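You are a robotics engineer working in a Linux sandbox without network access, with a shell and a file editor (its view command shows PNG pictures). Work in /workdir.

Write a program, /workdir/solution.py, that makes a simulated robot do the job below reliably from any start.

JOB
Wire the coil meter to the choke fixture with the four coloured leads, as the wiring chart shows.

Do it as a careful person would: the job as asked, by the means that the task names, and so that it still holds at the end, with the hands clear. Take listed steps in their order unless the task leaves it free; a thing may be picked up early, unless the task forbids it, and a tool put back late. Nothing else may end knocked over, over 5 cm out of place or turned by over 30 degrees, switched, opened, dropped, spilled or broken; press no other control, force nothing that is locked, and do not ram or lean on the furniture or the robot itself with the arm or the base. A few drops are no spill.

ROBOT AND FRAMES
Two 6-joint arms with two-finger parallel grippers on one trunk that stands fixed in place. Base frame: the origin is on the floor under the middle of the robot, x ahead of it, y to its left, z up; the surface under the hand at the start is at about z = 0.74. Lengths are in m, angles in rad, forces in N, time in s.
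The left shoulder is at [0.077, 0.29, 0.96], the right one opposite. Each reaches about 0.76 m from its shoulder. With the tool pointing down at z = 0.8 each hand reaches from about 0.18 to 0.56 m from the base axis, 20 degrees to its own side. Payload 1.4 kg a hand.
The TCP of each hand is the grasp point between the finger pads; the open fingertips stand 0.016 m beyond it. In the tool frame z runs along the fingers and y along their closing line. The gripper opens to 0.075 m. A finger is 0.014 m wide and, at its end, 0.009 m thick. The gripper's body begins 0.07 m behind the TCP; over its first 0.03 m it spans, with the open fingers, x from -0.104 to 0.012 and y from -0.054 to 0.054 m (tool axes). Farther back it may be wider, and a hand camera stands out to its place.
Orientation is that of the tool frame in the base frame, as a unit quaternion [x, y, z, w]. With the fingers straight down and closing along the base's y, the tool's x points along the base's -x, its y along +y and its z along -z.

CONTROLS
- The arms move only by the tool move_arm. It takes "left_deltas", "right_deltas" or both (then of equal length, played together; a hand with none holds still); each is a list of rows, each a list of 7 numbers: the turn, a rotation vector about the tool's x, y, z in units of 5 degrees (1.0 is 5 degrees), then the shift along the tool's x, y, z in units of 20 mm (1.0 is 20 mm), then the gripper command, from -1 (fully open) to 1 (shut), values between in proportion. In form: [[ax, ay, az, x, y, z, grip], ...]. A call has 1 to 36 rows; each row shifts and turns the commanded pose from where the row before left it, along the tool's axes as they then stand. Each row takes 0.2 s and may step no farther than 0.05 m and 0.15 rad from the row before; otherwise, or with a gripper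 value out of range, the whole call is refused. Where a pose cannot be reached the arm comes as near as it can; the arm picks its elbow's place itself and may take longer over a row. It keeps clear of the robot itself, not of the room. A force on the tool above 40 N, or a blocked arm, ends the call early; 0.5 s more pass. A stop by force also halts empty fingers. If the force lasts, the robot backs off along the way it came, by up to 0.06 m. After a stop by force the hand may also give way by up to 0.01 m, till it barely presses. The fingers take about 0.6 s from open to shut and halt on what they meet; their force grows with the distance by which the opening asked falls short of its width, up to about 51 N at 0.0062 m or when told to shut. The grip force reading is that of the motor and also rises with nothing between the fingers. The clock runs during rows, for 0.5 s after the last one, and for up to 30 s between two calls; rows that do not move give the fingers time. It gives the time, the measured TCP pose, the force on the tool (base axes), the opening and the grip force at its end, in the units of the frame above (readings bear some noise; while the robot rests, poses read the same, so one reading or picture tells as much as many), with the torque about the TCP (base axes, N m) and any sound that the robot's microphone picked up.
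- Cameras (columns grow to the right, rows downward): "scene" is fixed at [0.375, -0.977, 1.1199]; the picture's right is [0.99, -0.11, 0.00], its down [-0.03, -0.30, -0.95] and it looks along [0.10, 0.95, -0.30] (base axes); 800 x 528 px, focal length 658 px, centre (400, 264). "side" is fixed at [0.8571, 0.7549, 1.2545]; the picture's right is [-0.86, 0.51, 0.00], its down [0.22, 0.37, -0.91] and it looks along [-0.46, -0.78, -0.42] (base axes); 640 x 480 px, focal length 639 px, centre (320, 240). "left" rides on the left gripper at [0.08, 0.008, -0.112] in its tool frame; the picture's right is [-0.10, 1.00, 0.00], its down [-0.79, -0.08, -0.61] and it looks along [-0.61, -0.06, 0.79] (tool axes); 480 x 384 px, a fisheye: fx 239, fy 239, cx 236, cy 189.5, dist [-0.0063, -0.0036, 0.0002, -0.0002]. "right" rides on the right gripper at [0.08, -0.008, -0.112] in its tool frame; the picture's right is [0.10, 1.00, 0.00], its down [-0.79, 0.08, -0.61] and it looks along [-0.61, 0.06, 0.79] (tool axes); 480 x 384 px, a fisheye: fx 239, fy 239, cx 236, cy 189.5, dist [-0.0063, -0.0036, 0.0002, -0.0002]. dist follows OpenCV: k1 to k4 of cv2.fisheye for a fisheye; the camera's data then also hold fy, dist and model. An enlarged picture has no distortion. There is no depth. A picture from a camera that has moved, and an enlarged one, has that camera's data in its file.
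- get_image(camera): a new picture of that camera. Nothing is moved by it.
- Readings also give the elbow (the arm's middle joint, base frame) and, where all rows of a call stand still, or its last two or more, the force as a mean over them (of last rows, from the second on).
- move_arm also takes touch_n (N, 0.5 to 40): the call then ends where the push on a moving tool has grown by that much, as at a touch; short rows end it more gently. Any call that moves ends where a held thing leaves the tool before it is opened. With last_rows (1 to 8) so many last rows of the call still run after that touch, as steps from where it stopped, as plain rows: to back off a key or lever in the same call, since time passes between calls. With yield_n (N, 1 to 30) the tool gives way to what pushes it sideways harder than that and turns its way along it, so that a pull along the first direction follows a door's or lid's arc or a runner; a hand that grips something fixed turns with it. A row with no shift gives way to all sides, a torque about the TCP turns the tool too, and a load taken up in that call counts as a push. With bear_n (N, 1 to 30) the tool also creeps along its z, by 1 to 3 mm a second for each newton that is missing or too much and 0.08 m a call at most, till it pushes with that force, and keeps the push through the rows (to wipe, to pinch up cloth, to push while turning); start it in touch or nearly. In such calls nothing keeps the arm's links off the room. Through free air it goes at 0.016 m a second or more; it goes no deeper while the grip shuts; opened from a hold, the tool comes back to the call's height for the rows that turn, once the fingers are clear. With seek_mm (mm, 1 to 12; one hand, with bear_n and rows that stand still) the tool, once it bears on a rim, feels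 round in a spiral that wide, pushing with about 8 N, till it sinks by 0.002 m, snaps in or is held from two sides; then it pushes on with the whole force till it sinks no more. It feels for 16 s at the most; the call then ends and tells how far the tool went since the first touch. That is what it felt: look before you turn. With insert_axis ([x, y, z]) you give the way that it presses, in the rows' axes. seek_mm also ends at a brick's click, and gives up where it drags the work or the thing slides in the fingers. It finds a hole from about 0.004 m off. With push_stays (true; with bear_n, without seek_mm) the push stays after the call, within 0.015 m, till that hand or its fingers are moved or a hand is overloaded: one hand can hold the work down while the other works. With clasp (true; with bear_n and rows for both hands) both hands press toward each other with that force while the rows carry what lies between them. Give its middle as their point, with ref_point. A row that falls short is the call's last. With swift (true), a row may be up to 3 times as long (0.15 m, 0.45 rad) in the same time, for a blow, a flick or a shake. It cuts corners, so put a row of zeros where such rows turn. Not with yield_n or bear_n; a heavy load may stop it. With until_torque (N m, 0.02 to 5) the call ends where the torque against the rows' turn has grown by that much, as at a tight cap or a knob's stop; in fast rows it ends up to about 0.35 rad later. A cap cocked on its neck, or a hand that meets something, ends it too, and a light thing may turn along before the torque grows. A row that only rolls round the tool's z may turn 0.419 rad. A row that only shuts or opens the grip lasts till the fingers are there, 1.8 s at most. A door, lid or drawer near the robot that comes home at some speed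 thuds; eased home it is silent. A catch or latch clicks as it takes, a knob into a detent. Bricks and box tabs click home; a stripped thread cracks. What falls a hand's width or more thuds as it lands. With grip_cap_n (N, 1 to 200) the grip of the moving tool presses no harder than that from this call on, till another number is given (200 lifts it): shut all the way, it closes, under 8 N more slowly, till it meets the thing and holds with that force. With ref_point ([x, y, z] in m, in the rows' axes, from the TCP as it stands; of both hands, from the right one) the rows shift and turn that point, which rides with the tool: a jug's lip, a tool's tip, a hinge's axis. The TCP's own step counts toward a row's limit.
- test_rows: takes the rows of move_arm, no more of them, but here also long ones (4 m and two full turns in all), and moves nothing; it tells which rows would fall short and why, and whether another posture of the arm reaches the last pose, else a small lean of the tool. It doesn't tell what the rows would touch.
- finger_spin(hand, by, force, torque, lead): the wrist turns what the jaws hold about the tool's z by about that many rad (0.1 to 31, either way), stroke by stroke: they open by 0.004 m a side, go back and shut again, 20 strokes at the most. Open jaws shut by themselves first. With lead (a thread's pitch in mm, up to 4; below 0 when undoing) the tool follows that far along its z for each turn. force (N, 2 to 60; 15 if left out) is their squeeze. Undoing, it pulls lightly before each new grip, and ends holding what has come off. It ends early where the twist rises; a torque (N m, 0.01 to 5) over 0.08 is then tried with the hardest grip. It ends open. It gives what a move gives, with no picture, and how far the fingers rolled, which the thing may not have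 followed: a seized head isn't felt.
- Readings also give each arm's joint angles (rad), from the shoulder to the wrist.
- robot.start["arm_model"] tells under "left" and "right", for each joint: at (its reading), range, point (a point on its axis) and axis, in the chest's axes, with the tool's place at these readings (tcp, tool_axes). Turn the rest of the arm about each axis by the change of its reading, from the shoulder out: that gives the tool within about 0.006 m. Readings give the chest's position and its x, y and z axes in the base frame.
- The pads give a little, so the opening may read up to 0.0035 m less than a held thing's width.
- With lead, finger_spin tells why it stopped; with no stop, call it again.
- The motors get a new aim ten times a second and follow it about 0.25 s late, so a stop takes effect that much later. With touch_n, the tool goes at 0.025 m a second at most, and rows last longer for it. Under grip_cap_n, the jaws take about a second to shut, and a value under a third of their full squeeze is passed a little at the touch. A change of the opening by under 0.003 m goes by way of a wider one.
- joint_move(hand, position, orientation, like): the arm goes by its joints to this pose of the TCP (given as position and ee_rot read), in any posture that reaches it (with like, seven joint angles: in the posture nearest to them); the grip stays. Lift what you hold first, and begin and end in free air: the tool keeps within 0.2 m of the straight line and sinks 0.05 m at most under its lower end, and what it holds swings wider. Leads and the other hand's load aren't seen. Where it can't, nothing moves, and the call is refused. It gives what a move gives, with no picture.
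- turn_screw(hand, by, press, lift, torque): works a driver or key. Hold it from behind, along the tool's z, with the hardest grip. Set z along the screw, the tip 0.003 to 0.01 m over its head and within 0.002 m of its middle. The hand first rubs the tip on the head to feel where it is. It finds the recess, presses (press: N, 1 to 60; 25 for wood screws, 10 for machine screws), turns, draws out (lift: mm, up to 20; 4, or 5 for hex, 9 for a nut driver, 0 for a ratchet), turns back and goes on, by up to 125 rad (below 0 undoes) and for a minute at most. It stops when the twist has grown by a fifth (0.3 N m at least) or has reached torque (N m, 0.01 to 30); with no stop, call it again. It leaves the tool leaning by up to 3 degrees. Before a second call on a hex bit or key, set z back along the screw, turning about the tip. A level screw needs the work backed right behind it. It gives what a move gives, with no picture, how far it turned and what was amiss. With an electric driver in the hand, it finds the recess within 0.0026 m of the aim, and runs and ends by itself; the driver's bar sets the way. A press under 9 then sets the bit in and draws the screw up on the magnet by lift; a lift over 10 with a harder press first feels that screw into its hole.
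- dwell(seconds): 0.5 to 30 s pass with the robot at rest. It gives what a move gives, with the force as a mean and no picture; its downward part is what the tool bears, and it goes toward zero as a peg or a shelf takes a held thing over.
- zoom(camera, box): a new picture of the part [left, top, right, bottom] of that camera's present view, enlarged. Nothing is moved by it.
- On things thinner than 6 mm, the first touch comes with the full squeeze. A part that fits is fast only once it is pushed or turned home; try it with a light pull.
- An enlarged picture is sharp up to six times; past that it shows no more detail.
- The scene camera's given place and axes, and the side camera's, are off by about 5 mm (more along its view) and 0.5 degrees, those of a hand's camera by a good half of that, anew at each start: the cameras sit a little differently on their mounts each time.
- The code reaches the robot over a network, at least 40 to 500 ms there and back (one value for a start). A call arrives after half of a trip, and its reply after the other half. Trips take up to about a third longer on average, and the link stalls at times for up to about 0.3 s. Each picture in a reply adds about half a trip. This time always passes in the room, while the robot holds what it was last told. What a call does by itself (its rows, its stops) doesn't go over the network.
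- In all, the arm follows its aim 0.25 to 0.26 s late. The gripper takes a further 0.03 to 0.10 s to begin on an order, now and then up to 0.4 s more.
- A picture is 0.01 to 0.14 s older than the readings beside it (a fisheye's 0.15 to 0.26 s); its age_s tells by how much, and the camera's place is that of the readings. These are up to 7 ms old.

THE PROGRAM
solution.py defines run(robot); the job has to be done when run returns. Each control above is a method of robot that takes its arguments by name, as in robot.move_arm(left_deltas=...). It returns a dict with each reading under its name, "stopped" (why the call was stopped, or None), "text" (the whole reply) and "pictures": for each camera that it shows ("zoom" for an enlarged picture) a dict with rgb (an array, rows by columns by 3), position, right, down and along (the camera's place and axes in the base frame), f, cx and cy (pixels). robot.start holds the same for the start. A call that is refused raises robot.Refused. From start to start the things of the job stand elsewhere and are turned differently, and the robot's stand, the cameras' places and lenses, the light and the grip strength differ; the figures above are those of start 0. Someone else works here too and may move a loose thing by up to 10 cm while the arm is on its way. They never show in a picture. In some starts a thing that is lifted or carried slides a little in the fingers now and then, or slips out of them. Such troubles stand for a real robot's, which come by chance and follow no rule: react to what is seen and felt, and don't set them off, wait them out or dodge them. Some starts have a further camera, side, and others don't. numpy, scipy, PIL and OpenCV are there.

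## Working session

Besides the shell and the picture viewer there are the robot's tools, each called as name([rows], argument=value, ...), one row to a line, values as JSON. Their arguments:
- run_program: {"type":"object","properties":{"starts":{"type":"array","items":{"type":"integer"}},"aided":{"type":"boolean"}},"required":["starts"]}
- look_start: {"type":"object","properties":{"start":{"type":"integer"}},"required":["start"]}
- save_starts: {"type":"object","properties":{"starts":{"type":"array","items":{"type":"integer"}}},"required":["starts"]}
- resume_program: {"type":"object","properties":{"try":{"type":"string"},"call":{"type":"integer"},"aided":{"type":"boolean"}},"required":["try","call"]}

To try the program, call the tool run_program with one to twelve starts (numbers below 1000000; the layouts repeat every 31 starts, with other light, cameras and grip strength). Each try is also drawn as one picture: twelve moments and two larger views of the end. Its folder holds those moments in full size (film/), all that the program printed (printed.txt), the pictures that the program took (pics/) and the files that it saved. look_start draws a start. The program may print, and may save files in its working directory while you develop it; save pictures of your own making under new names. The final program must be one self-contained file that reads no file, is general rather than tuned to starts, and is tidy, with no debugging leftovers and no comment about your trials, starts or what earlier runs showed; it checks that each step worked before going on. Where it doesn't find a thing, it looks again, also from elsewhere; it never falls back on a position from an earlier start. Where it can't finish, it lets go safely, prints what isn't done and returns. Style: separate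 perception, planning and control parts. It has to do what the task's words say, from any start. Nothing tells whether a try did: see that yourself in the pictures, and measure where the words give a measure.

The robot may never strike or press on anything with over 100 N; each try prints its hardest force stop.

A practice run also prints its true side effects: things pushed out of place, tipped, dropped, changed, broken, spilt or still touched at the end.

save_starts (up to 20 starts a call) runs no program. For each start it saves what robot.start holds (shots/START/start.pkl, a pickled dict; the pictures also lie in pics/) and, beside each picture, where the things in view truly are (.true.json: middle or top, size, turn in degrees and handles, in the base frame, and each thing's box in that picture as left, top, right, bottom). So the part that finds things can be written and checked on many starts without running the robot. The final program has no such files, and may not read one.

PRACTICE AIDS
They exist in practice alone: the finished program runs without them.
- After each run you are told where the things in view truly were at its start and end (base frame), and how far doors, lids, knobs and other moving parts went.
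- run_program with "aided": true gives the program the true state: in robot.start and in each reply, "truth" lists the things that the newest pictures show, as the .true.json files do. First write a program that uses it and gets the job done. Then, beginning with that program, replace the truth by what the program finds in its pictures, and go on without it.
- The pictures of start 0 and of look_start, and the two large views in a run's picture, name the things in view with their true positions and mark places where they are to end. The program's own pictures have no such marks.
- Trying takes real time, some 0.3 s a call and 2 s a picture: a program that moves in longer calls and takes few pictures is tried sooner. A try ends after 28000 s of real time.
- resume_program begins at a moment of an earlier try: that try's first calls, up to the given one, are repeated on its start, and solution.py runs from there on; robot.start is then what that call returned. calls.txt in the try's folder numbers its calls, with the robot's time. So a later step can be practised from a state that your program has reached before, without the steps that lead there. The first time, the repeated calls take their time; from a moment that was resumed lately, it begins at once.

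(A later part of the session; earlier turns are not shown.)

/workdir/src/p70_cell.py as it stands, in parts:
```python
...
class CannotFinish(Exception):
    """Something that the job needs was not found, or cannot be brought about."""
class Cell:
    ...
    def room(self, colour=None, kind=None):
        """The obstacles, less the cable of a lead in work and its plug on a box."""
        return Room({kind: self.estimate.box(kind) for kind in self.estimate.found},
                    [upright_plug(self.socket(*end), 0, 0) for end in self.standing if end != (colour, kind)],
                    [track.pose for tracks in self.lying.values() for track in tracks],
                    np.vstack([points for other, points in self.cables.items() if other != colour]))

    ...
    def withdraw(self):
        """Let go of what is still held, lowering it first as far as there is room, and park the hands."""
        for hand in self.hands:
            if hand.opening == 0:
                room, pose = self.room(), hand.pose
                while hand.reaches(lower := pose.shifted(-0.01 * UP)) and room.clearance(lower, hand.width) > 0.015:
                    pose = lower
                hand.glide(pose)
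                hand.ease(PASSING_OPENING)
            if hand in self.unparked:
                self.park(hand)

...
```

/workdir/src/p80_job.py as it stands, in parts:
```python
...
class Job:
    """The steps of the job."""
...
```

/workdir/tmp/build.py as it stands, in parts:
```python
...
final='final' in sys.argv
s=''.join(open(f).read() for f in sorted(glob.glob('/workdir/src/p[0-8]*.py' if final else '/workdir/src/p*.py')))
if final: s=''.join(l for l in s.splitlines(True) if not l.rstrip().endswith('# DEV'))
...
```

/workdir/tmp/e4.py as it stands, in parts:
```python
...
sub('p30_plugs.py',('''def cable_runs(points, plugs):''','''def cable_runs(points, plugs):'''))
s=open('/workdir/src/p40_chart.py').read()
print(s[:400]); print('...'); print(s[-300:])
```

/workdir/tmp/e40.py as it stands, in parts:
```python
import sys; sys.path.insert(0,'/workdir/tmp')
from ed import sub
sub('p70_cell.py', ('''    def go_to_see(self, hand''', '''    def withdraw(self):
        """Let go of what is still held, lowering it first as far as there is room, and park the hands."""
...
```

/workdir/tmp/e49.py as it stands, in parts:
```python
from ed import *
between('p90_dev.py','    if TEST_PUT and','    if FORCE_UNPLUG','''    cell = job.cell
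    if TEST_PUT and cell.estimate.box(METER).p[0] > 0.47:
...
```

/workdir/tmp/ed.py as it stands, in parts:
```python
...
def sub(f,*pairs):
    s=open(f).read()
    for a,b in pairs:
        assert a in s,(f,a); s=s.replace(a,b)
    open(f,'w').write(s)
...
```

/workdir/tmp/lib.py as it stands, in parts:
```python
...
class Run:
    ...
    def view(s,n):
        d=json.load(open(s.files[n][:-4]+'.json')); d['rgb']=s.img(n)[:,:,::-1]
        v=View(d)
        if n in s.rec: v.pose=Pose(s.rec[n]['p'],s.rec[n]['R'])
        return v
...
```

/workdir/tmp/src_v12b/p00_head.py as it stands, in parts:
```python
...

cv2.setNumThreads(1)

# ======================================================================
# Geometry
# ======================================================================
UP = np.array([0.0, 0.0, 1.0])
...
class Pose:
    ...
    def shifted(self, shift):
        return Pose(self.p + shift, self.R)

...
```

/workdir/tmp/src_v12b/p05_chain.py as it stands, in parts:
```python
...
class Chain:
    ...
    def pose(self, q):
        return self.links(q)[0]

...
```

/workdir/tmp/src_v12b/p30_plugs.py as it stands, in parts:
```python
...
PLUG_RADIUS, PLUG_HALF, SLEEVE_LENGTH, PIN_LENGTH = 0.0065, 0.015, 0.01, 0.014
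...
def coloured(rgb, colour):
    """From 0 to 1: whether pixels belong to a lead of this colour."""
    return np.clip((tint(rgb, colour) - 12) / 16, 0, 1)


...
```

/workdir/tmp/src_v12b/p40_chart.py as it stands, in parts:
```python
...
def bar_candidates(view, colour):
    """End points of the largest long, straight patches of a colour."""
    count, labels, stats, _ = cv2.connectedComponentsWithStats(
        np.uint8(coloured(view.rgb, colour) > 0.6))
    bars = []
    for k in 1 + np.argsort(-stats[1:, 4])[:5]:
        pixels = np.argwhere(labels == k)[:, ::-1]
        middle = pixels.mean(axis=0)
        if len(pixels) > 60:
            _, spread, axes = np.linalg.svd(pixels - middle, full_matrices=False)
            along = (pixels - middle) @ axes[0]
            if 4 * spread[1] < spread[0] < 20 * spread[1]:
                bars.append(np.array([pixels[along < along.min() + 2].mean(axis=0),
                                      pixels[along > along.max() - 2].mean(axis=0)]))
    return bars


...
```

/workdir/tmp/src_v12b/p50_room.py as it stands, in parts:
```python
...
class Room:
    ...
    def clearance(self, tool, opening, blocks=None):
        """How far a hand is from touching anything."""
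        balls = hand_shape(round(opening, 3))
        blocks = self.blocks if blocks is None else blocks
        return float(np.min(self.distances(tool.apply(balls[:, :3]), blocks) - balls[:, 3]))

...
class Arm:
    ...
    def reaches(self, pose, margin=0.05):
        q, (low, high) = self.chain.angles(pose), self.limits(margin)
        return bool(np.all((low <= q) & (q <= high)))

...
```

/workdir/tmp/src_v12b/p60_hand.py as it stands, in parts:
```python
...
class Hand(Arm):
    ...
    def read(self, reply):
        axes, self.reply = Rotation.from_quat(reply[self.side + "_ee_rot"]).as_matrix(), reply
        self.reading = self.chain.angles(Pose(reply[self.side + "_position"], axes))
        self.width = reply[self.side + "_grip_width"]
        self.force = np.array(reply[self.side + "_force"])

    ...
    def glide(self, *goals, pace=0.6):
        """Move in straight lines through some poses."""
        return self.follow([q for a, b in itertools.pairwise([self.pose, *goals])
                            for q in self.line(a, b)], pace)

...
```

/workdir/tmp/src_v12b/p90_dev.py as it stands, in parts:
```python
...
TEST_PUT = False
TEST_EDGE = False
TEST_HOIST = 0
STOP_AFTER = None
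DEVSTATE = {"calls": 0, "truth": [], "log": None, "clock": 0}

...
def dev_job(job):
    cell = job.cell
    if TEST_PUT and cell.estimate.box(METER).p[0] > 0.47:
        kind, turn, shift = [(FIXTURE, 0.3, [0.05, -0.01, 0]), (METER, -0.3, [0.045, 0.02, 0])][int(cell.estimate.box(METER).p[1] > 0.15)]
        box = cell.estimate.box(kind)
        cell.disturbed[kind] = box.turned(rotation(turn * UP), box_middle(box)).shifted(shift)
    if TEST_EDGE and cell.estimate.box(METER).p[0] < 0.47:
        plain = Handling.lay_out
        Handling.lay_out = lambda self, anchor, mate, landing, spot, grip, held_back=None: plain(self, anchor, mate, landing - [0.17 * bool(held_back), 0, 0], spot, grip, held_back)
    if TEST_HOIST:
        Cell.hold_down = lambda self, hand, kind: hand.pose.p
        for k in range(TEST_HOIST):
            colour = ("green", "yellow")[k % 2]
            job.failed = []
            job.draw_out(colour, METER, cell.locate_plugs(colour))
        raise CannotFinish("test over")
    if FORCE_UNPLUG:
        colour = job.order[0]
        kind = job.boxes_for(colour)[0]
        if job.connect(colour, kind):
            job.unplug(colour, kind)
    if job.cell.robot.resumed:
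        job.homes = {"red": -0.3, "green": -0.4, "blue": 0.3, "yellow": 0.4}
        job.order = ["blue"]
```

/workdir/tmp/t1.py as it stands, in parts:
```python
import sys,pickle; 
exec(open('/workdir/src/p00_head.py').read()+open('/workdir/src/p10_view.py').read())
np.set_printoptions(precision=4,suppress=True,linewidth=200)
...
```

```bash
cd /workdir; cat > tmp/e41.py <<'EOF'
import sys; sys.path.insert(0,'/workdir/tmp')
from ed import sub
sub('p70_cell.py', ('''                room, pose = self.room(), hand.pose
                while hand.reaches(lower := pose.shifted(-0.01 * UP)) and room.clearance(lower, hand.width) > 0.015:
''','''                room, pose, margin = self.room(), hand.pose, PLUG_HALF + PIN_LENGTH
                while hand.reaches(lower := pose.shifted(-0.01 * UP)) and room.clearance(lower, hand.width) > margin:
'''))
sub('p40_chart.py', ('    count, labels, stats, _ = cv2.connectedComponentsWithStats(\n        np.uint8(coloured(view.rgb, colour) > 0.6))','    _, labels, stats, _ = cv2.connectedComponentsWithStats(np.uint8(coloured(view.rgb, colour) > 0.6))'))
import glob
for k,f in enumerate(sorted(glob.glob('/workdir/src/p[0-8]*.py'))):
    s=open(f).read().strip('\n')+'\n'
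    open(f,'w').write(('\n\n' if k else '')+s)
sub('p00_head.py', ('cv2.setNumThreads(1)\n\n#','cv2.setNumThreads(1)\n\n\n#'))
sub('p90_dev.py', ('TEST_HOIST = 0\n','TEST_HOIST = 0\nTEST_STOP = True\n'), ('''    cell = job.cell
    if TEST_PUT''','''    cell = job.cell
    if TEST_STOP:
        def stop(self, handling, kind):
            hand = handling.hand
            hand.glide(hand.pose.shifted(0.14 * UP))
            raise CannotFinish("test of the stop")
        Job.plug_in = stop
    if TEST_PUT'''))
EOF
python tmp/e41.py; python tmp/build.py final; python tmp/lint.py | grep -v '^word'; python tmp/build.py
```

```text
2694 lines
undefined set()
2 Geometry
2 Geometry: the arm's joints
2 Perception: pictures
2 Perception: letters and digits
2 Perception: the meter and the fixture
2 Perception: the fingers
2 Perception: the plugs
2 Perception: the wiring chart
2 Perception: where the hands and the boxes truly are
2 Planning: room for the hands
2 Planning: taking, turning over and plugging in
2 Control: one hand
2 Control: looking and getting about
2 Control: taking and laying down
2 Control: plugging in
2 Control: the job
[]
2841 lines
```

run_program(starts=[0], aided=true)

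```text
start 0: the program ran to its end; ended at 78 s after 39 calls; force stops 0; side effects: none; picture: runs/039_start0/film.png
truly, at the start (base frame, m): red lead middle [0.575, -0.437, 0.743]; red plug middle [0.453, -0.343, 0.746], turned -119.0 degrees; red plug middle [0.431, -0.381, 0.746], turned -119.0 degrees; yellow lead middle [0.461, 0.307, 0.743]; yellow plug middle [0.329, 0.387, 0.746], turned -113.0 degrees; yellow plug middle [0.312, 0.347, 0.746], turned -113.0 degrees; blue lead middle [0.432, 0.202, 0.743]; blue plug middle [0.282, 0.206, 0.746], turned -93.0 degrees; blue plug middle [0.28, 0.162, 0.746], turned -93.0 degrees; green lead middle [0.425, -0.363, 0.745]; green plug middle [0.274, -0.381, 0.746], turned -75.0 degrees; green plug middle [0.285, -0.424, 0.746], turned -75.0 degrees; coil meter middle [0.487, 0.065, 0.794], turned -90.0 degrees; choke fixture middle [0.437, -0.172, 0.771], turned -101.0 degrees
truly, at the end (base frame, m): red lead middle [0.575, -0.437, 0.743]; red plug middle [0.453, -0.343, 0.746], turned -119.0 degrees; red plug middle [0.431, -0.381, 0.746], turned -119.0 degrees; yellow lead middle [0.441, 0.281, 0.744]; yellow plug middle [0.329, 0.389, 0.747], turned -122.0 degrees; yellow plug middle [0.301, 0.345, 0.747], turned -123.0 degrees; blue lead middle [0.432, 0.202, 0.743]; blue plug middle [0.282, 0.206, 0.747], turned -93.0 degrees; blue plug middle [0.28, 0.162, 0.747], turned -93.0 degrees; green lead middle [0.425, -0.363, 0.745]; green plug middle [0.274, -0.381, 0.746], turned -75.0 degrees; green plug middle [0.285, -0.424, 0.746], turned -75.0 degrees; choke fixture middle [0.437, -0.172, 0.771], turned -101.0 degrees
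Stopped early: test of the stop
Not done: the yellow lead is not home in socket B of the meter.
Not done: the yellow lead is not home in socket 1 of the fixture.
Not done: the green lead is not home in socket 5 of the fixture.
Not done: the green lead is not home in socket E of the meter.
Not done: the red lead is not home in socket 2 of the fixture.
Not done: the red lead is not home in socket A of the meter.
Not done: the blue lead is not home in socket D of the meter.
Not done: the blue lead is not home in socket 4 of the fixture.
cpu 14
```

```bash
cd /workdir; tail -12 runs/039_start0/log.txt | cut -c1-200; sed -i 's/^TEST_STOP = True/TEST_STOP = False/' src/p90_dev.py; python tmp/build.py final; python tmp/lint.py | grep -v '^word' | head -3; tail -22 solution.py; cp solution.py tmp/final_v13.py; cp -r src tmp/src_v13; md5sum solution.py
```

```text
#30 60s take False 1.893 3.9 42.1 0.472 [0.312 0.350 0.747] 1.864 (([0.329 0.387 0.746] -113.0 90) ([0.312 0.347 0.746] -113.0 90))
#31 62s play left 4 [0.320 0.348 0.776] strain 1.749 F (1.100 -0.100 0.700) w 0.030 
#32 62s sight yellow 1.000 74 [-0.9 0.2 0.2 -0.1 3.3 0.0] [0.7 0.0 0.1 0.1 -2.7 -0.0]
#32 62s take False 0.356 0.544 17.8 0.294 [0.312 0.351 0.747] 2.4 (([0.329 0.387 0.746] -113.0 90) ([0.312 0.347 0.746] -113.0 90))
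#33 65s play left 5 [0.319 0.347 0.758] strain 1.943 F (0.300 0.200 2.4) w 0.030 
#34 65s sight yellow 0.973 72 [-0.3 -0.2 -0.1 0.0 2.1 0.0] [0.2 0.0 0.0 0.1 -1.7 0.0]
#34 65s take True 0.587 0.287 0.061 0.332 [0.312 0.351 0.747] 2.8 (([0.329 0.387 0.746] -113.0 90) ([0.312 0.347 0.746] -113.0 90))
#35 67s play left 2 [0.318 0.347 0.758] strain 2.2 F (0.400 0.100 -0.200) w 0.011 
#36 69s play left 9 [0.317 0.347 0.896] strain 2.9 F (1.100 0.200 -1.200) w 0.011 
#37 72s play left 8 [0.318 0.346 0.786] strain 1.599 F (-1.100 0.800 0.700) w 0.011 
#38 73s play left 2 [0.318 0.347 0.787] strain 1.440 F (0.100 0.400 -0.300) w 0.026 
#39 78s play left 19 [0.226 0.500 0.990] strain 1.220 F (1.200 1.200 0.000) w 0.026 
2694 lines
undefined set()
2 Geometry
2 Geometry: the arm's joints
                self.wire(colour)
            self.cell.put_back()
            for kind in KINDS:
                self.cell.inspect(kind)
            if not self.undone():
                return


def run(robot):
    cell, job = Cell(robot), None
    try:
        cell.survey()
        job = Job(cell)
        job.work()
    except (CannotFinish, robot.Refused, np.linalg.LinAlgError) as trouble:
        print("Stopped early:", trouble)
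    cell.withdraw()
    if job is None:
        print("Not done: no lead is plugged in.")
    for colour, kind in job.undone() if job else ():
        print(f"Not done: the {colour} lead is not home in socket "
              f"{kind.sockets[cell.wiring[colour][kind]]} of the {kind.name}.")
d6bc553dd82131678fba97e6aded4f95  solution.py
```

run_program(starts=[167,168,169,170,171,172,173,174,175,176,177,178])

```text
start 167: the program ran to its end; ended at 771 s after 420 calls; force stops 0; side effects: none; picture: runs/040_start167/film.png
truly, at the start (base frame, m): red lead middle [0.479, -0.431, 0.743]; red plug middle [0.361, -0.332, 0.746], turned -122.0 degrees; red plug middle [0.338, -0.369, 0.746], turned -122.0 degrees; yellow lead middle [0.57, 0.41, 0.743]; yellow plug middle [0.43, 0.344, 0.746], turned -57.0 degrees; yellow plug middle [0.454, 0.308, 0.746], turned -57.0 degrees; blue lead middle [0.45, 0.202, 0.743]; blue plug middle [0.299, 0.17, 0.746], turned -70.0 degrees; blue plug middle [0.314, 0.128, 0.746], turned -70.0 degrees; green lead middle [0.486, -0.583, 0.743]; green plug middle [0.374, -0.477, 0.746], turned -125.0 degrees; green plug middle [0.349, -0.513, 0.746], turned -125.0 degrees; coil meter middle [0.488, 0.065, 0.794], turned -90.0 degrees; choke fixture middle [0.484, -0.166, 0.771], turned -103.0 degrees
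truly, at the end (base frame, m): red lead middle [0.536, 0.004, 0.839]; red plug middle [0.458, -0.123, 0.786], turned -92.0 degrees; red plug middle [0.453, 0.137, 0.8], turned -60.0 degrees; yellow lead middle [0.549, 0.006, 0.844]; yellow plug middle [0.466, -0.088, 0.786], turned -178.0 degrees; yellow plug middle [0.453, 0.101, 0.8], turned -114.0 degrees; blue lead middle [0.524, -0.087, 0.833]; blue plug middle [0.453, 0.029, 0.8], turned -106.0 degrees; blue plug middle [0.442, -0.193, 0.786], turned -36.0 degrees; green lead middle [0.519, -0.119, 0.808]; green plug middle [0.434, -0.229, 0.786], turned -101.0 degrees; green plug middle [0.453, -0.007, 0.8], turned -49.0 degrees

start 168: the program ran to its end; ended at 310 s after 200 calls; force stops 0; side effects: cm meter tipped; picture: runs/040_start168/film.png
truly, at the start (base frame, m): red lead middle [0.57, -0.467, 0.743]; red plug middle [0.432, -0.397, 0.746], turned -109.0 degrees; red plug middle [0.42, -0.44, 0.746], turned -106.0 degrees; yellow lead middle [0.571, 0.3, 0.743]; yellow plug middle [0.444, 0.391, 0.746], turned -109.0 degrees; yellow plug middle [0.43, 0.35, 0.746], turned -109.0 degrees; blue lead middle [0.45, 0.123, 0.743]; blue plug middle [0.301, 0.081, 0.746], turned -66.0 degrees; blue plug middle [0.319, 0.041, 0.746], turned -66.0 degrees; green lead middle [0.565, -0.531, 0.743]; green plug middle [0.417, -0.494, 0.746], turned -97.0 degrees; green plug middle [0.411, -0.537, 0.746], turned -96.0 degrees; choke fixture middle [0.43, -0.216, 0.771], turned -90.0 degrees; coil meter middle [0.488, 0.015, 0.794], turned -90.0 degrees
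truly, at the end (base frame, m): red lead middle [0.57, -0.467, 0.743]; red plug middle [0.432, -0.397, 0.746], turned -109.0 degrees; red plug middle [0.42, -0.44, 0.746], turned -106.0 degrees; yellow lead middle [0.57, -0.082, 0.82]; yellow plug middle [0.396, -0.145, 0.786], turned -167.0 degrees; yellow plug middle [0.615, 0.057, 0.847], turned -81.0 degrees; blue lead middle [0.485, 0.358, 0.753]; blue plug middle [0.392, 0.267, 0.747], turned 101.0 degrees; blue plug middle [0.341, 0.38, 0.747], turned -79.0 degrees; green lead middle [0.565, -0.531, 0.743]; green plug middle [0.417, -0.494, 0.746], turned -97.0 degrees; green plug middle [0.411, -0.537, 0.746], turned -96.0 degrees
Stopped early: the meter was not found
Not done: the blue lead is not home in socket D of the meter.
Not done: the blue lead is not home in socket 4 of the fixture.
Not done: the green lead is not home in socket 5 of the fixture.
Not done: the green lead is not home in socket E of the meter.
Not done: the red lead is not home in socket 2 of the fixture.
Not done: the red lead is not home in socket A of the meter.

start 169: the program ran to its end; ended at 1116 s after 708 calls; force stops 1, the hardest at 40 N; side effects: none; picture: runs/040_start169/film.png
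truly, at the start (base frame, m): red lead middle [0.434, -0.193, 0.743]; red plug middle [0.283, -0.219, 0.746], turned -72.0 degrees; red plug middle [0.296, -0.261, 0.746], turned -72.0 degrees; yellow lead middle [0.571, 0.536, 0.743]; yellow plug middle [0.419, 0.509, 0.746], turned -72.0 degrees; yellow plug middle [0.433, 0.467, 0.746], turned -72.0 degrees; blue lead middle [0.49, 0.163, 0.743]; blue plug middle [0.373, 0.265, 0.746], turned -123.0 degrees; blue plug middle [0.349, 0.227, 0.746], turned -123.0 degrees; green lead middle [0.458, -0.287, 0.743]; green plug middle [0.313, -0.338, 0.746], turned -62.0 degrees; green plug middle [0.333, -0.377, 0.746], turned -62.0 degrees; coil meter middle [0.488, 0.115, 0.795], turned -90.0 degrees; choke fixture middle [0.535, -0.106, 0.772], turned -91.0 degrees
truly, at the end (base frame, m): red lead middle [0.501, 0.008, 0.82]; red plug middle [0.524, -0.096, 0.786], turned 28.0 degrees; red plug middle [0.479, 0.2, 0.8], turned -2.0 degrees; yellow lead middle [0.579, 0.065, 0.826]; yellow plug middle [0.516, -0.061, 0.787], turned -139.0 degrees; yellow plug middle [0.473, 0.164, 0.8], turned -106.0 degrees; blue lead middle [0.496, -0.083, 0.82]; blue plug middle [0.541, -0.166, 0.786], turned -170.0 degrees; blue plug middle [0.462, 0.093, 0.8], turned -113.0 degrees; green lead middle [0.568, -0.052, 0.82]; green plug middle [0.549, -0.201, 0.786], turned -61.0 degrees; green plug middle [0.457, 0.058, 0.8], turned 46.0 degrees

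start 170: the program ran to its end; ended at 954 s after 583 calls; force stops 0; side effects: none; picture: runs/040_start170/film.png
truly, at the start (base frame, m): red lead middle [0.45, -0.279, 0.744]; red plug middle [0.336, -0.178, 0.746], turned -120.0 degrees; red plug middle [0.306, -0.218, 0.746], turned -120.0 degrees; yellow lead middle [0.461, 0.391, 0.743]; yellow plug middle [0.323, 0.458, 0.746], turned -108.0 degrees; yellow plug middle [0.309, 0.417, 0.746], turned -108.0 degrees; blue lead middle [0.433, 0.138, 0.743]; blue plug middle [0.3, 0.216, 0.746], turned -112.0 degrees; blue plug middle [0.284, 0.175, 0.746], turned -112.0 degrees; green lead middle [0.445, -0.3, 0.744]; green plug middle [0.29, -0.302, 0.746], turned -87.0 degrees; green plug middle [0.298, -0.339, 0.746], turned -82.0 degrees; choke fixture middle [0.498, -0.127, 0.771], turned -99.0 degrees; coil meter middle [0.487, 0.115, 0.795], turned -90.0 degrees
truly, at the end (base frame, m): red lead middle [0.516, 0.019, 0.835]; red plug middle [0.47, -0.085, 0.786], turned 129.0 degrees; red plug middle [0.458, 0.19, 0.8], turned -173.0 degrees; yellow lead middle [0.557, 0.056, 0.834]; yellow plug middle [0.476, -0.05, 0.786], turned -163.0 degrees; yellow plug middle [0.457, 0.154, 0.801], turned -103.0 degrees; blue lead middle [0.516, -0.01, 0.84]; blue plug middle [0.454, 0.082, 0.8], turned -49.0 degrees; blue plug middle [0.458, -0.156, 0.786], turned -52.0 degrees; green lead middle [0.528, -0.062, 0.826]; green plug middle [0.452, -0.192, 0.786], turned -85.0 degrees; green plug middle [0.453, 0.046, 0.8], turned -14.0 degrees

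start 171: the program ran to its end; ended at 685 s after 446 calls; force stops 0; side effects: none; picture: runs/040_start171/film.png
truly, at the start (base frame, m): red lead middle [0.424, -0.263, 0.743]; red plug middle [0.303, -0.168, 0.746], turned -120.0 degrees; red plug middle [0.281, -0.206, 0.746], turned -120.0 degrees; yellow lead middle [0.498, 0.585, 0.743]; yellow plug middle [0.357, 0.523, 0.746], turned -58.0 degrees; yellow plug middle [0.38, 0.486, 0.746], turned -58.0 degrees; blue lead middle [0.48, 0.303, 0.743]; blue plug middle [0.344, 0.289, 0.746], turned -102.0 degrees; blue plug middle [0.335, 0.246, 0.746], turned -101.0 degrees; green lead middle [0.508, -0.45, 0.743]; green plug middle [0.385, -0.358, 0.746], turned -118.0 degrees; green plug middle [0.364, -0.396, 0.746], turned -118.0 degrees; coil meter middle [0.487, 0.165, 0.794], turned -90.0 degrees; choke fixture middle [0.492, -0.048, 0.771], turned -90.0 degrees
truly, at the end (base frame, m): red lead middle [0.537, 0.108, 0.846]; red plug middle [0.458, -0.012, 0.786], turned -79.0 degrees; red plug middle [0.453, 0.237, 0.8], turned -64.0 degrees; yellow lead middle [0.549, 0.115, 0.847]; yellow plug middle [0.457, 0.024, 0.786], turned -170.0 degrees; yellow plug middle [0.453, 0.201, 0.8], turned -85.0 degrees; blue lead middle [0.546, 0.022, 0.838]; blue plug middle [0.458, -0.084, 0.786], turned -140.0 degrees; blue plug middle [0.453, 0.129, 0.8], turned -94.0 degrees; green lead middle [0.535, -0.003, 0.816]; green plug middle [0.458, -0.121, 0.786], turned -68.0 degrees; green plug middle [0.453, 0.093, 0.8], turned -48.0 degrees

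start 172: the program ran to its end; ended at 834 s after 441 calls; force stops 0; side effects: none; picture: runs/040_start172/film.png
truly, at the start (base frame, m): red lead middle [0.608, -0.397, 0.743]; red plug middle [0.465, -0.406, 0.746], turned -84.0 degrees; red plug middle [0.469, -0.449, 0.746], turned -84.0 degrees; yellow lead middle [0.628, 0.424, 0.743]; yellow plug middle [0.478, 0.385, 0.746], turned -67.0 degrees; yellow plug middle [0.495, 0.344, 0.746], turned -67.0 degrees; blue lead middle [0.511, 0.149, 0.743]; blue plug middle [0.391, 0.106, 0.746], turned -97.0 degrees; blue plug middle [0.385, 0.063, 0.746], turned -97.0 degrees; green lead middle [0.495, -0.535, 0.743]; green plug middle [0.372, -0.443, 0.746], turned -118.0 degrees; green plug middle [0.351, -0.482, 0.746], turned -118.0 degrees; choke fixture middle [0.514, -0.211, 0.771], turned -89.0 degrees; coil meter middle [0.538, 0.015, 0.794], turned -90.0 degrees
truly, at the end (base frame, m): red lead middle [0.546, -0.048, 0.858]; red plug middle [0.479, -0.176, 0.786], turned -96.0 degrees; red plug middle [0.503, 0.087, 0.8], turned -48.0 degrees; yellow lead middle [0.578, -0.061, 0.849]; yellow plug middle [0.478, -0.14, 0.786], turned 174.0 degrees; yellow plug middle [0.503, 0.051, 0.8], turned -92.0 degrees; blue lead middle [0.456, -0.084, 0.791]; blue plug middle [0.48, -0.248, 0.786], turned -98.0 degrees; blue plug middle [0.503, -0.021, 0.8], turned -121.0 degrees; green lead middle [0.571, -0.176, 0.822]; green plug middle [0.481, -0.284, 0.786], turned -76.0 degrees; green plug middle [0.503, -0.057, 0.8], turned -50.0 degrees

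start 173: the program ran to its end; ended at 1840 s after 1033 calls; force stops 0; side effects: none; picture: runs/040_start173/film.png
truly, at the start (base frame, m): red lead middle [0.431, -0.35, 0.743]; red plug middle [0.278, -0.331, 0.746], turned -89.0 degrees; red plug middle [0.279, -0.375, 0.746], turned -89.0 degrees; yellow lead middle [0.457, 0.415, 0.743]; yellow plug middle [0.306, 0.383, 0.746], turned -70.0 degrees; yellow plug middle [0.321, 0.342, 0.746], turned -70.0 degrees; blue lead middle [0.555, 0.183, 0.743]; blue plug middle [0.433, 0.277, 0.746], turned -120.0 degrees; blue plug middle [0.411, 0.24, 0.746], turned -120.0 degrees; green lead middle [0.416, -0.523, 0.743]; green plug middle [0.296, -0.426, 0.746], turned -121.0 degrees; green plug middle [0.274, -0.464, 0.746], turned -121.0 degrees; choke fixture middle [0.471, -0.163, 0.771], turned -103.0 degrees; coil meter middle [0.487, 0.065, 0.794], turned -90.0 degrees
truly, at the end (base frame, m): red lead middle [0.524, -0.018, 0.848]; red plug middle [0.446, -0.12, 0.786], turned -88.0 degrees; red plug middle [0.452, 0.137, 0.8], turned -44.0 degrees; yellow lead middle [0.539, 0.004, 0.848]; yellow plug middle [0.454, -0.085, 0.786], turned 142.0 degrees; yellow plug middle [0.452, 0.101, 0.8], turned -101.0 degrees; blue lead middle [0.513, -0.06, 0.855]; blue plug middle [0.453, 0.029, 0.8], turned -4.0 degrees; blue plug middle [0.43, -0.19, 0.786], turned 66.0 degrees; green lead middle [0.512, -0.118, 0.839]; green plug middle [0.422, -0.225, 0.786], turned -82.0 degrees; green plug middle [0.453, -0.007, 0.8], turned 61.0 degrees

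start 174: the program ran to its end; ended at 818 s after 501 calls; force stops 0; side effects: none; picture: runs/040_start174/film.png
truly, at the start (base frame, m): red lead middle [0.54, -0.176, 0.743]; red plug middle [0.393, -0.129, 0.746], turned -100.0 degrees; red plug middle [0.385, -0.172, 0.746], turned -100.0 degrees; yellow lead middle [0.553, 0.519, 0.743]; yellow plug middle [0.398, 0.52, 0.746], turned -82.0 degrees; yellow plug middle [0.404, 0.477, 0.746], turned -82.0 degrees; blue lead middle [0.589, 0.358, 0.743]; blue plug middle [0.468, 0.34, 0.746], turned -116.0 degrees; blue plug middle [0.449, 0.3, 0.746], turned -116.0 degrees; green lead middle [0.659, -0.264, 0.743]; green plug middle [0.524, -0.338, 0.746], turned -53.0 degrees; green plug middle [0.55, -0.373, 0.746], turned -53.0 degrees; coil meter middle [0.588, 0.215, 0.794], turned -90.0 degrees; choke fixture middle [0.539, -0.026, 0.771], turned -103.0 degrees
truly, at the end (base frame, m): red lead middle [0.608, 0.131, 0.842]; red plug middle [0.553, 0.287, 0.8], turned 168.0 degrees; red plug middle [0.514, 0.017, 0.786], turned -75.0 degrees; yellow lead middle [0.607, 0.209, 0.839]; yellow plug middle [0.522, 0.052, 0.786], turned -156.0 degrees; yellow plug middle [0.553, 0.251, 0.8], turned -80.0 degrees; blue lead middle [0.5, 0.12, 0.791]; blue plug middle [0.498, -0.053, 0.786], turned -125.0 degrees; blue plug middle [0.553, 0.179, 0.8], turned -111.0 degrees; green lead middle [0.591, 0.019, 0.799]; green plug middle [0.489, -0.088, 0.786], turned -75.0 degrees; green plug middle [0.553, 0.143, 0.8], turned -22.0 degrees

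start 175: the program ran to its end; ended at 904 s after 531 calls; force stops 0; side effects: none; picture: runs/040_start175/film.png
truly, at the start (base frame, m): red lead middle [0.419, -0.263, 0.743]; red plug middle [0.286, -0.339, 0.746], turned -52.0 degrees; red plug middle [0.313, -0.374, 0.746], turned -52.0 degrees; yellow lead middle [0.543, 0.387, 0.743]; yellow plug middle [0.389, 0.393, 0.746], turned -84.0 degrees; yellow plug middle [0.393, 0.349, 0.746], turned -84.0 degrees; blue lead middle [0.47, 0.172, 0.743]; blue plug middle [0.326, 0.228, 0.746], turned -103.0 degrees; blue plug middle [0.316, 0.185, 0.746], turned -103.0 degrees; green lead middle [0.478, -0.453, 0.743]; green plug middle [0.324, -0.437, 0.746], turned -88.0 degrees; green plug middle [0.326, -0.481, 0.746], turned -88.0 degrees; choke fixture middle [0.415, -0.164, 0.772], turned -94.0 degrees; coil meter middle [0.487, 0.065, 0.794], turned -90.0 degrees
truly, at the end (base frame, m): red lead middle [0.502, -0.016, 0.836]; red plug middle [0.465, 0.143, 0.8], turned -90.0 degrees; red plug middle [0.376, -0.128, 0.786], turned -6.0 degrees; yellow lead middle [0.489, -0.038, 0.82]; yellow plug middle [0.383, -0.093, 0.786], turned 177.0 degrees; yellow plug middle [0.462, 0.107, 0.801], turned -120.0 degrees; blue lead middle [0.469, -0.091, 0.828]; blue plug middle [0.362, -0.199, 0.786], turned -126.0 degrees; blue plug middle [0.457, 0.035, 0.8], turned -146.0 degrees; green lead middle [0.464, -0.127, 0.797]; green plug middle [0.354, -0.234, 0.786], turned -97.0 degrees; green plug middle [0.455, -0.001, 0.8], turned 38.0 degrees; choke fixture middle [0.403, -0.171, 0.771], turned -102.0 degrees

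start 176: the program ran to its end; ended at 737 s after 448 calls; force stops 0; side effects: none; picture: runs/040_start176/film.png
truly, at the start (base frame, m): red lead middle [0.444, -0.245, 0.743]; red plug middle [0.304, -0.188, 0.746], turned -96.0 degrees; red plug middle [0.3, -0.232, 0.746], turned -96.0 degrees; yellow lead middle [0.523, 0.432, 0.743]; yellow plug middle [0.376, 0.462, 0.746], turned -72.0 degrees; yellow plug middle [0.389, 0.42, 0.746], turned -72.0 degrees; blue lead middle [0.447, 0.311, 0.743]; blue plug middle [0.293, 0.326, 0.746], turned -88.0 degrees; blue plug middle [0.295, 0.283, 0.746], turned -88.0 degrees; green lead middle [0.477, -0.396, 0.743]; green plug middle [0.325, -0.37, 0.746], turned -91.0 degrees; green plug middle [0.324, -0.414, 0.746], turned -91.0 degrees; coil meter middle [0.438, 0.165, 0.794], turned -90.0 degrees; choke fixture middle [0.434, -0.077, 0.771], turned -96.0 degrees; wiring chart middle [0.646, -0.142, 0.873], turned -89.0 degrees
truly, at the end (base frame, m): red lead middle [0.461, 0.099, 0.855]; red plug middle [0.403, 0.237, 0.8], turned -90.0 degrees; red plug middle [0.403, -0.038, 0.786], turned -71.0 degrees; yellow lead middle [0.479, 0.065, 0.845]; yellow plug middle [0.406, -0.002, 0.786], turned -117.0 degrees; yellow plug middle [0.403, 0.201, 0.8], turned -106.0 degrees; blue lead middle [0.47, 0.013, 0.848]; blue plug middle [0.403, 0.129, 0.8], turned -95.0 degrees; blue plug middle [0.396, -0.11, 0.786], turned -18.0 degrees; green lead middle [0.471, -0.021, 0.801]; green plug middle [0.392, -0.146, 0.787], turned -88.0 degrees; green plug middle [0.403, 0.093, 0.8], turned 67.0 degrees

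start 177: the program ran to its end; ended at 673 s after 422 calls; force stops 0; side effects: none; picture: runs/040_start177/film.png
truly, at the start (base frame, m): red lead middle [0.485, -0.211, 0.743]; red plug middle [0.358, -0.177, 0.746], turned -57.0 degrees; red plug middle [0.382, -0.214, 0.746], turned -57.0 degrees; yellow lead middle [0.447, 0.514, 0.743]; yellow plug middle [0.304, 0.573, 0.746], turned -104.0 degrees; yellow plug middle [0.293, 0.53, 0.746], turned -104.0 degrees; blue lead middle [0.451, 0.373, 0.743]; blue plug middle [0.318, 0.44, 0.746], turned -119.0 degrees; blue plug middle [0.297, 0.401, 0.746], turned -119.0 degrees; green lead middle [0.493, -0.373, 0.743]; green plug middle [0.365, -0.289, 0.746], turned -115.0 degrees; green plug middle [0.346, -0.329, 0.746], turned -115.0 degrees; coil meter middle [0.438, 0.215, 0.794], turned -90.0 degrees; choke fixture middle [0.401, -0.001, 0.771], turned -92.0 degrees; wiring chart middle [0.669, -0.136, 0.873], turned -94.0 degrees
truly, at the end (base frame, m): red lead middle [0.463, 0.121, 0.856]; red plug middle [0.368, 0.036, 0.786], turned -58.0 degrees; red plug middle [0.404, 0.287, 0.8], turned -80.0 degrees; yellow lead middle [0.45, 0.128, 0.839]; yellow plug middle [0.369, 0.072, 0.786], turned -176.0 degrees; yellow plug middle [0.403, 0.251, 0.8], turned -106.0 degrees; blue lead middle [0.467, 0.077, 0.848]; blue plug middle [0.403, 0.179, 0.8], turned -101.0 degrees; blue plug middle [0.365, -0.036, 0.786], turned -28.0 degrees; green lead middle [0.462, 0.035, 0.801]; green plug middle [0.364, -0.072, 0.786], turned -74.0 degrees; green plug middle [0.403, 0.143, 0.8], turned 53.0 degrees; coil meter middle [0.438, 0.215, 0.794], turned -90.0 degrees

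start 178: the program ran to its end; ended at 978 s after 450 calls; force stops 0; side effects: none; picture: runs/040_start178/film.png
truly, at the start (base frame, m): red lead middle [0.503, -0.176, 0.743]; red plug middle [0.37, -0.098, 0.746], turned -112.0 degrees; red plug middle [0.354, -0.139, 0.746], turned -112.0 degrees; yellow lead middle [0.572, 0.436, 0.743]; yellow plug middle [0.433, 0.503, 0.746], turned -107.0 degrees; yellow plug middle [0.42, 0.461, 0.746], turned -107.0 degrees; blue lead middle [0.474, 0.332, 0.743]; blue plug middle [0.338, 0.3, 0.746], turned -90.0 degrees; blue plug middle [0.338, 0.256, 0.746], turned -90.0 degrees; green lead middle [0.549, -0.282, 0.743]; green plug middle [0.41, -0.32, 0.746], turned -69.0 degrees; green plug middle [0.426, -0.361, 0.746], turned -69.0 degrees; choke fixture middle [0.532, -0.011, 0.771], turned -83.0 degrees; coil meter middle [0.538, 0.215, 0.794], turned -90.0 degrees
truly, at the end (base frame, m): red lead middle [0.577, 0.143, 0.846]; red plug middle [0.493, 0.021, 0.786], turned -77.0 degrees; red plug middle [0.503, 0.287, 0.8], turned -78.0 degrees; yellow lead middle [0.587, 0.148, 0.848]; yellow plug middle [0.489, 0.057, 0.786], turned -154.0 degrees; yellow plug middle [0.503, 0.251, 0.8], turned -82.0 degrees; blue lead middle [0.495, 0.127, 0.826]; blue plug middle [0.502, -0.05, 0.786], turned -128.0 degrees; blue plug middle [0.503, 0.179, 0.8], turned -90.0 degrees; green lead middle [0.578, 0.04, 0.822]; green plug middle [0.506, -0.086, 0.786], turned -68.0 degrees; green plug middle [0.503, 0.143, 0.8], turned -79.0 degrees
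```

View /workdir/runs/040_start168/film.png

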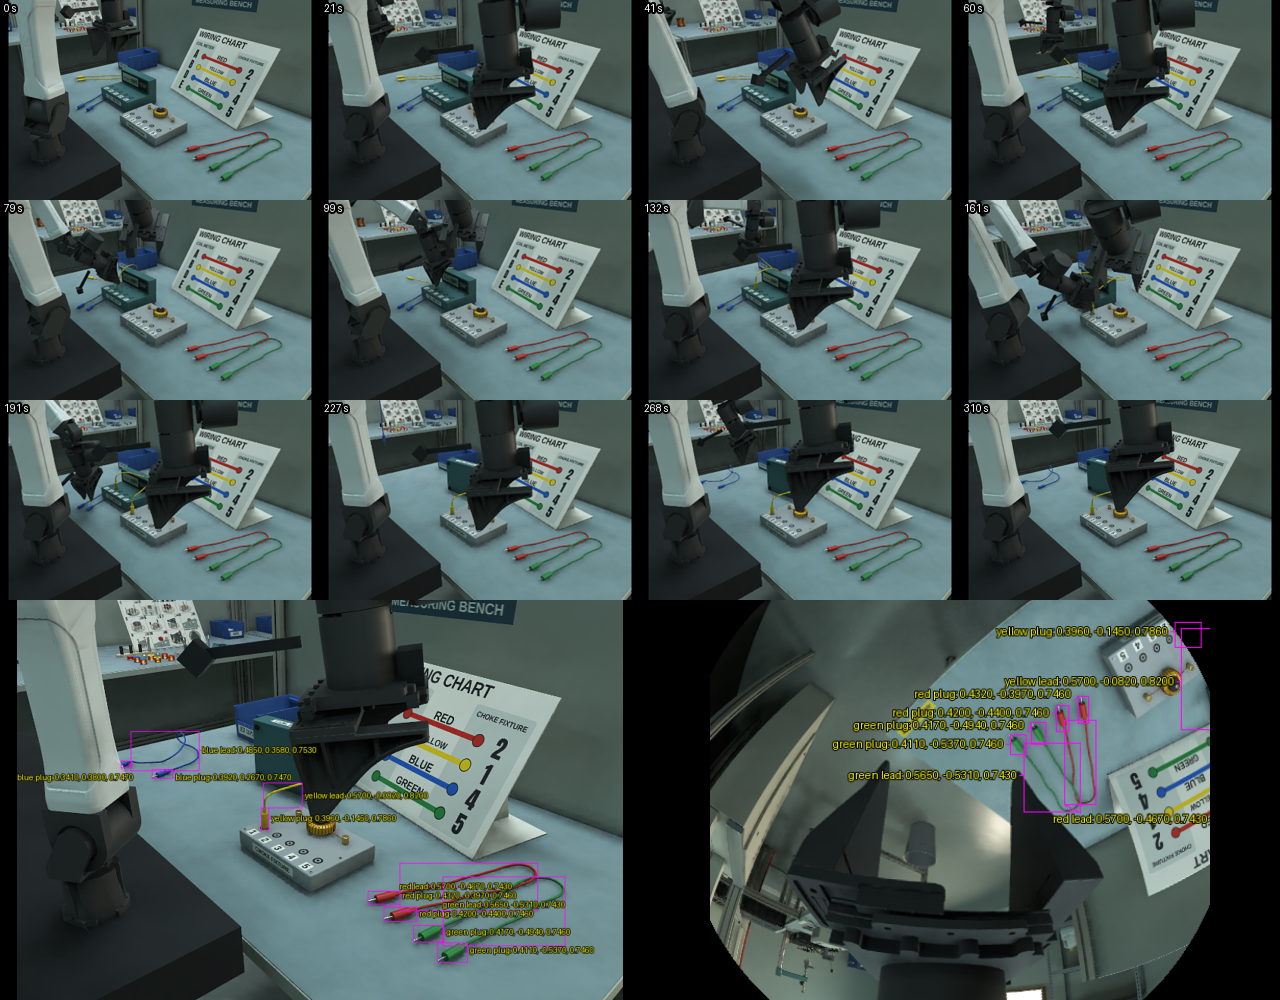

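```bash
cd /workdir; ls runs/040_start168 runs/040_start168/film; ls runs/040_start168/pics | grep png | tail -40 | tr '\n' ' '; sed -n 110,200p runs/040_start168/calls.txt | cut -c1-220
```

```text
runs/040_start168:
calls.txt
film
film.png
pics
printed.txt
solution.py

runs/040_start168/film:
00_0s.png
01_21s.png
02_41s.png
03_60s.png
04_79s.png
05_99s.png
06_132s.png
07_161s.png
08_191s.png
09_227s.png
10_268s.png
11_310s.png
096_zoom.png 098_zoom.png 100_zoom.png 116_zoom.png 117_zoom.png 119_zoom.png 120_zoom.png 122_zoom.png 123_zoom.png 126_zoom.png 127_zoom.png 130_zoom.png 132_zoom.png 137_zoom.png 142_left.png 143_zoom.png 146_zoom.png 148_zoom.png 150_zoom.png 194_left.png 202_zoom.png 203_left.png 205_zoom.png 206_left.png 208_zoom.png 209_left.png 211_zoom.png 212_left.png 215_zoom.png 216_left.png 218_zoom.png 219_left.png 221_zoom.png 222_left.png 224_zoom.png 225_left.png 228_zoom.png 229_left.png 231_zoom.png 232_left.png 110 168.6 s zoom
111 170.2 s move_arm
112 176.6 s move_arm
113 177.6 s move_arm
114 177.6 s zoom
115 179.9 s move_arm
116 183.7 s move_arm
117 186.7 s move_arm
118 186.8 s get_image
119 187.2 s zoom
120 190.8 s move_arm
121 190.9 s zoom
122 192.4 s move_arm
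123 192.4 s zoom
124 194.1 s move_arm
125 194.2 s zoom
126 195.5 s move_arm
127 196.5 s move_arm
128 198.1 s move_arm
129 200.4 s move_arm
130 202.6 s move_arm
131 204.4 s move_arm
132 206.2 s move_arm
133 207.9 s move_arm
134 209.7 s move_arm
135 211.5 s move_arm
136 213.1 s move_arm
137 214.6 s move_arm
138 216.2 s move_arm
139 217.8 s move_arm
140 219.3 s move_arm
141 220.9 s move_arm
142 222.5 s move_arm
143 224.0 s move_arm
144 225.6 s move_arm
145 227.4 s move_arm
146 228.9 s move_arm
147 230.7 s move_arm
148 232.3 s move_arm
149 233.6 s move_arm
150 235.2 s move_arm
151 236.5 s move_arm
152 238.1 s move_arm
153 239.7 s move_arm
154 241.2 s move_arm
155 242.8 s move_arm
156 244.4 s move_arm
157 245.8 s move_arm
158 247.3 s move_arm
159 248.9 s move_arm
160 250.4 s move_arm
161 252.0 s move_arm
162 253.6 s move_arm
163 256.6 s move_arm
164 256.6 s get_image
165 258.5 s move_arm
166 260.2 s move_arm
167 261.6 s move_arm
168 262.8 s move_arm
169 264.1 s move_arm
170 267.7 s move_arm
171 267.8 s zoom
172 268.7 s get_image
173 270.4 s move_arm
174 270.5 s zoom
175 271.4 s get_image
176 273.9 s move_arm
177 274.0 s zoom
178 275.0 s get_image
179 278.6 s move_arm
180 278.6 s zoom
181 279.8 s get_image
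182 282.6 s move_arm
183 282.6 s zoom
184 283.7 s get_image
185 286.4 s move_arm
186 286.4 s zoom
187 287.5 s get_image
188 291.0 s move_arm
189 291.0 s zoom
190 291.6 s get_image
191 294.7 s move_arm
192 294.8 s zoom
193 295.6 s get_image
194 298.5 s move_arm
195 298.5 s zoom
196 299.4 s get_image
197 303.3 s move_arm
198 303.3 s zoom
199 304.2 s get_image
200 310.3 s move_arm
```

```bash
cd /workdir; python - <<'EOF'
from PIL import Image
r='runs/040_start168/'
fs=[r+'film/00_0s.png',r+'film/08_191s.png',r+'film/09_227s.png',r+'pics/142_left.png',r+'pics/143_zoom.png',r+'pics/150_zoom.png']
ims=[Image.open(f).convert('RGB') for f in fs]
W=Image.new('RGB',(1800,900))
for k,i in enumerate(ims):
    i.thumbnail((600,450)) if i.width>600 else None
    if k>2: i=i.resize((int(i.width*450/i.height),450))
    W.paste(i,((k%3)*600,(k//3)*450))
W.save('tmp/a.png')
EOF
ls runs | grep -E "start(13|44|75|106|137)$"; for d in $(ls -d runs/*_start{13,44,75,106,137} 2>/dev/null); do echo $d; grep -E " (caught|DRAW|HOLD|SNAG|UNPLUG|PUT) " $d/log.txt | cut -c1-200; done
```

```text
037_start13
runs/037_start13
#24 42s caught {'blue': array([0.416, 0.132, 0.74 ])} [-0.220 -0.636 0.396]
#127 206s DRAW blue [0.416 0.132 0.740]
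```

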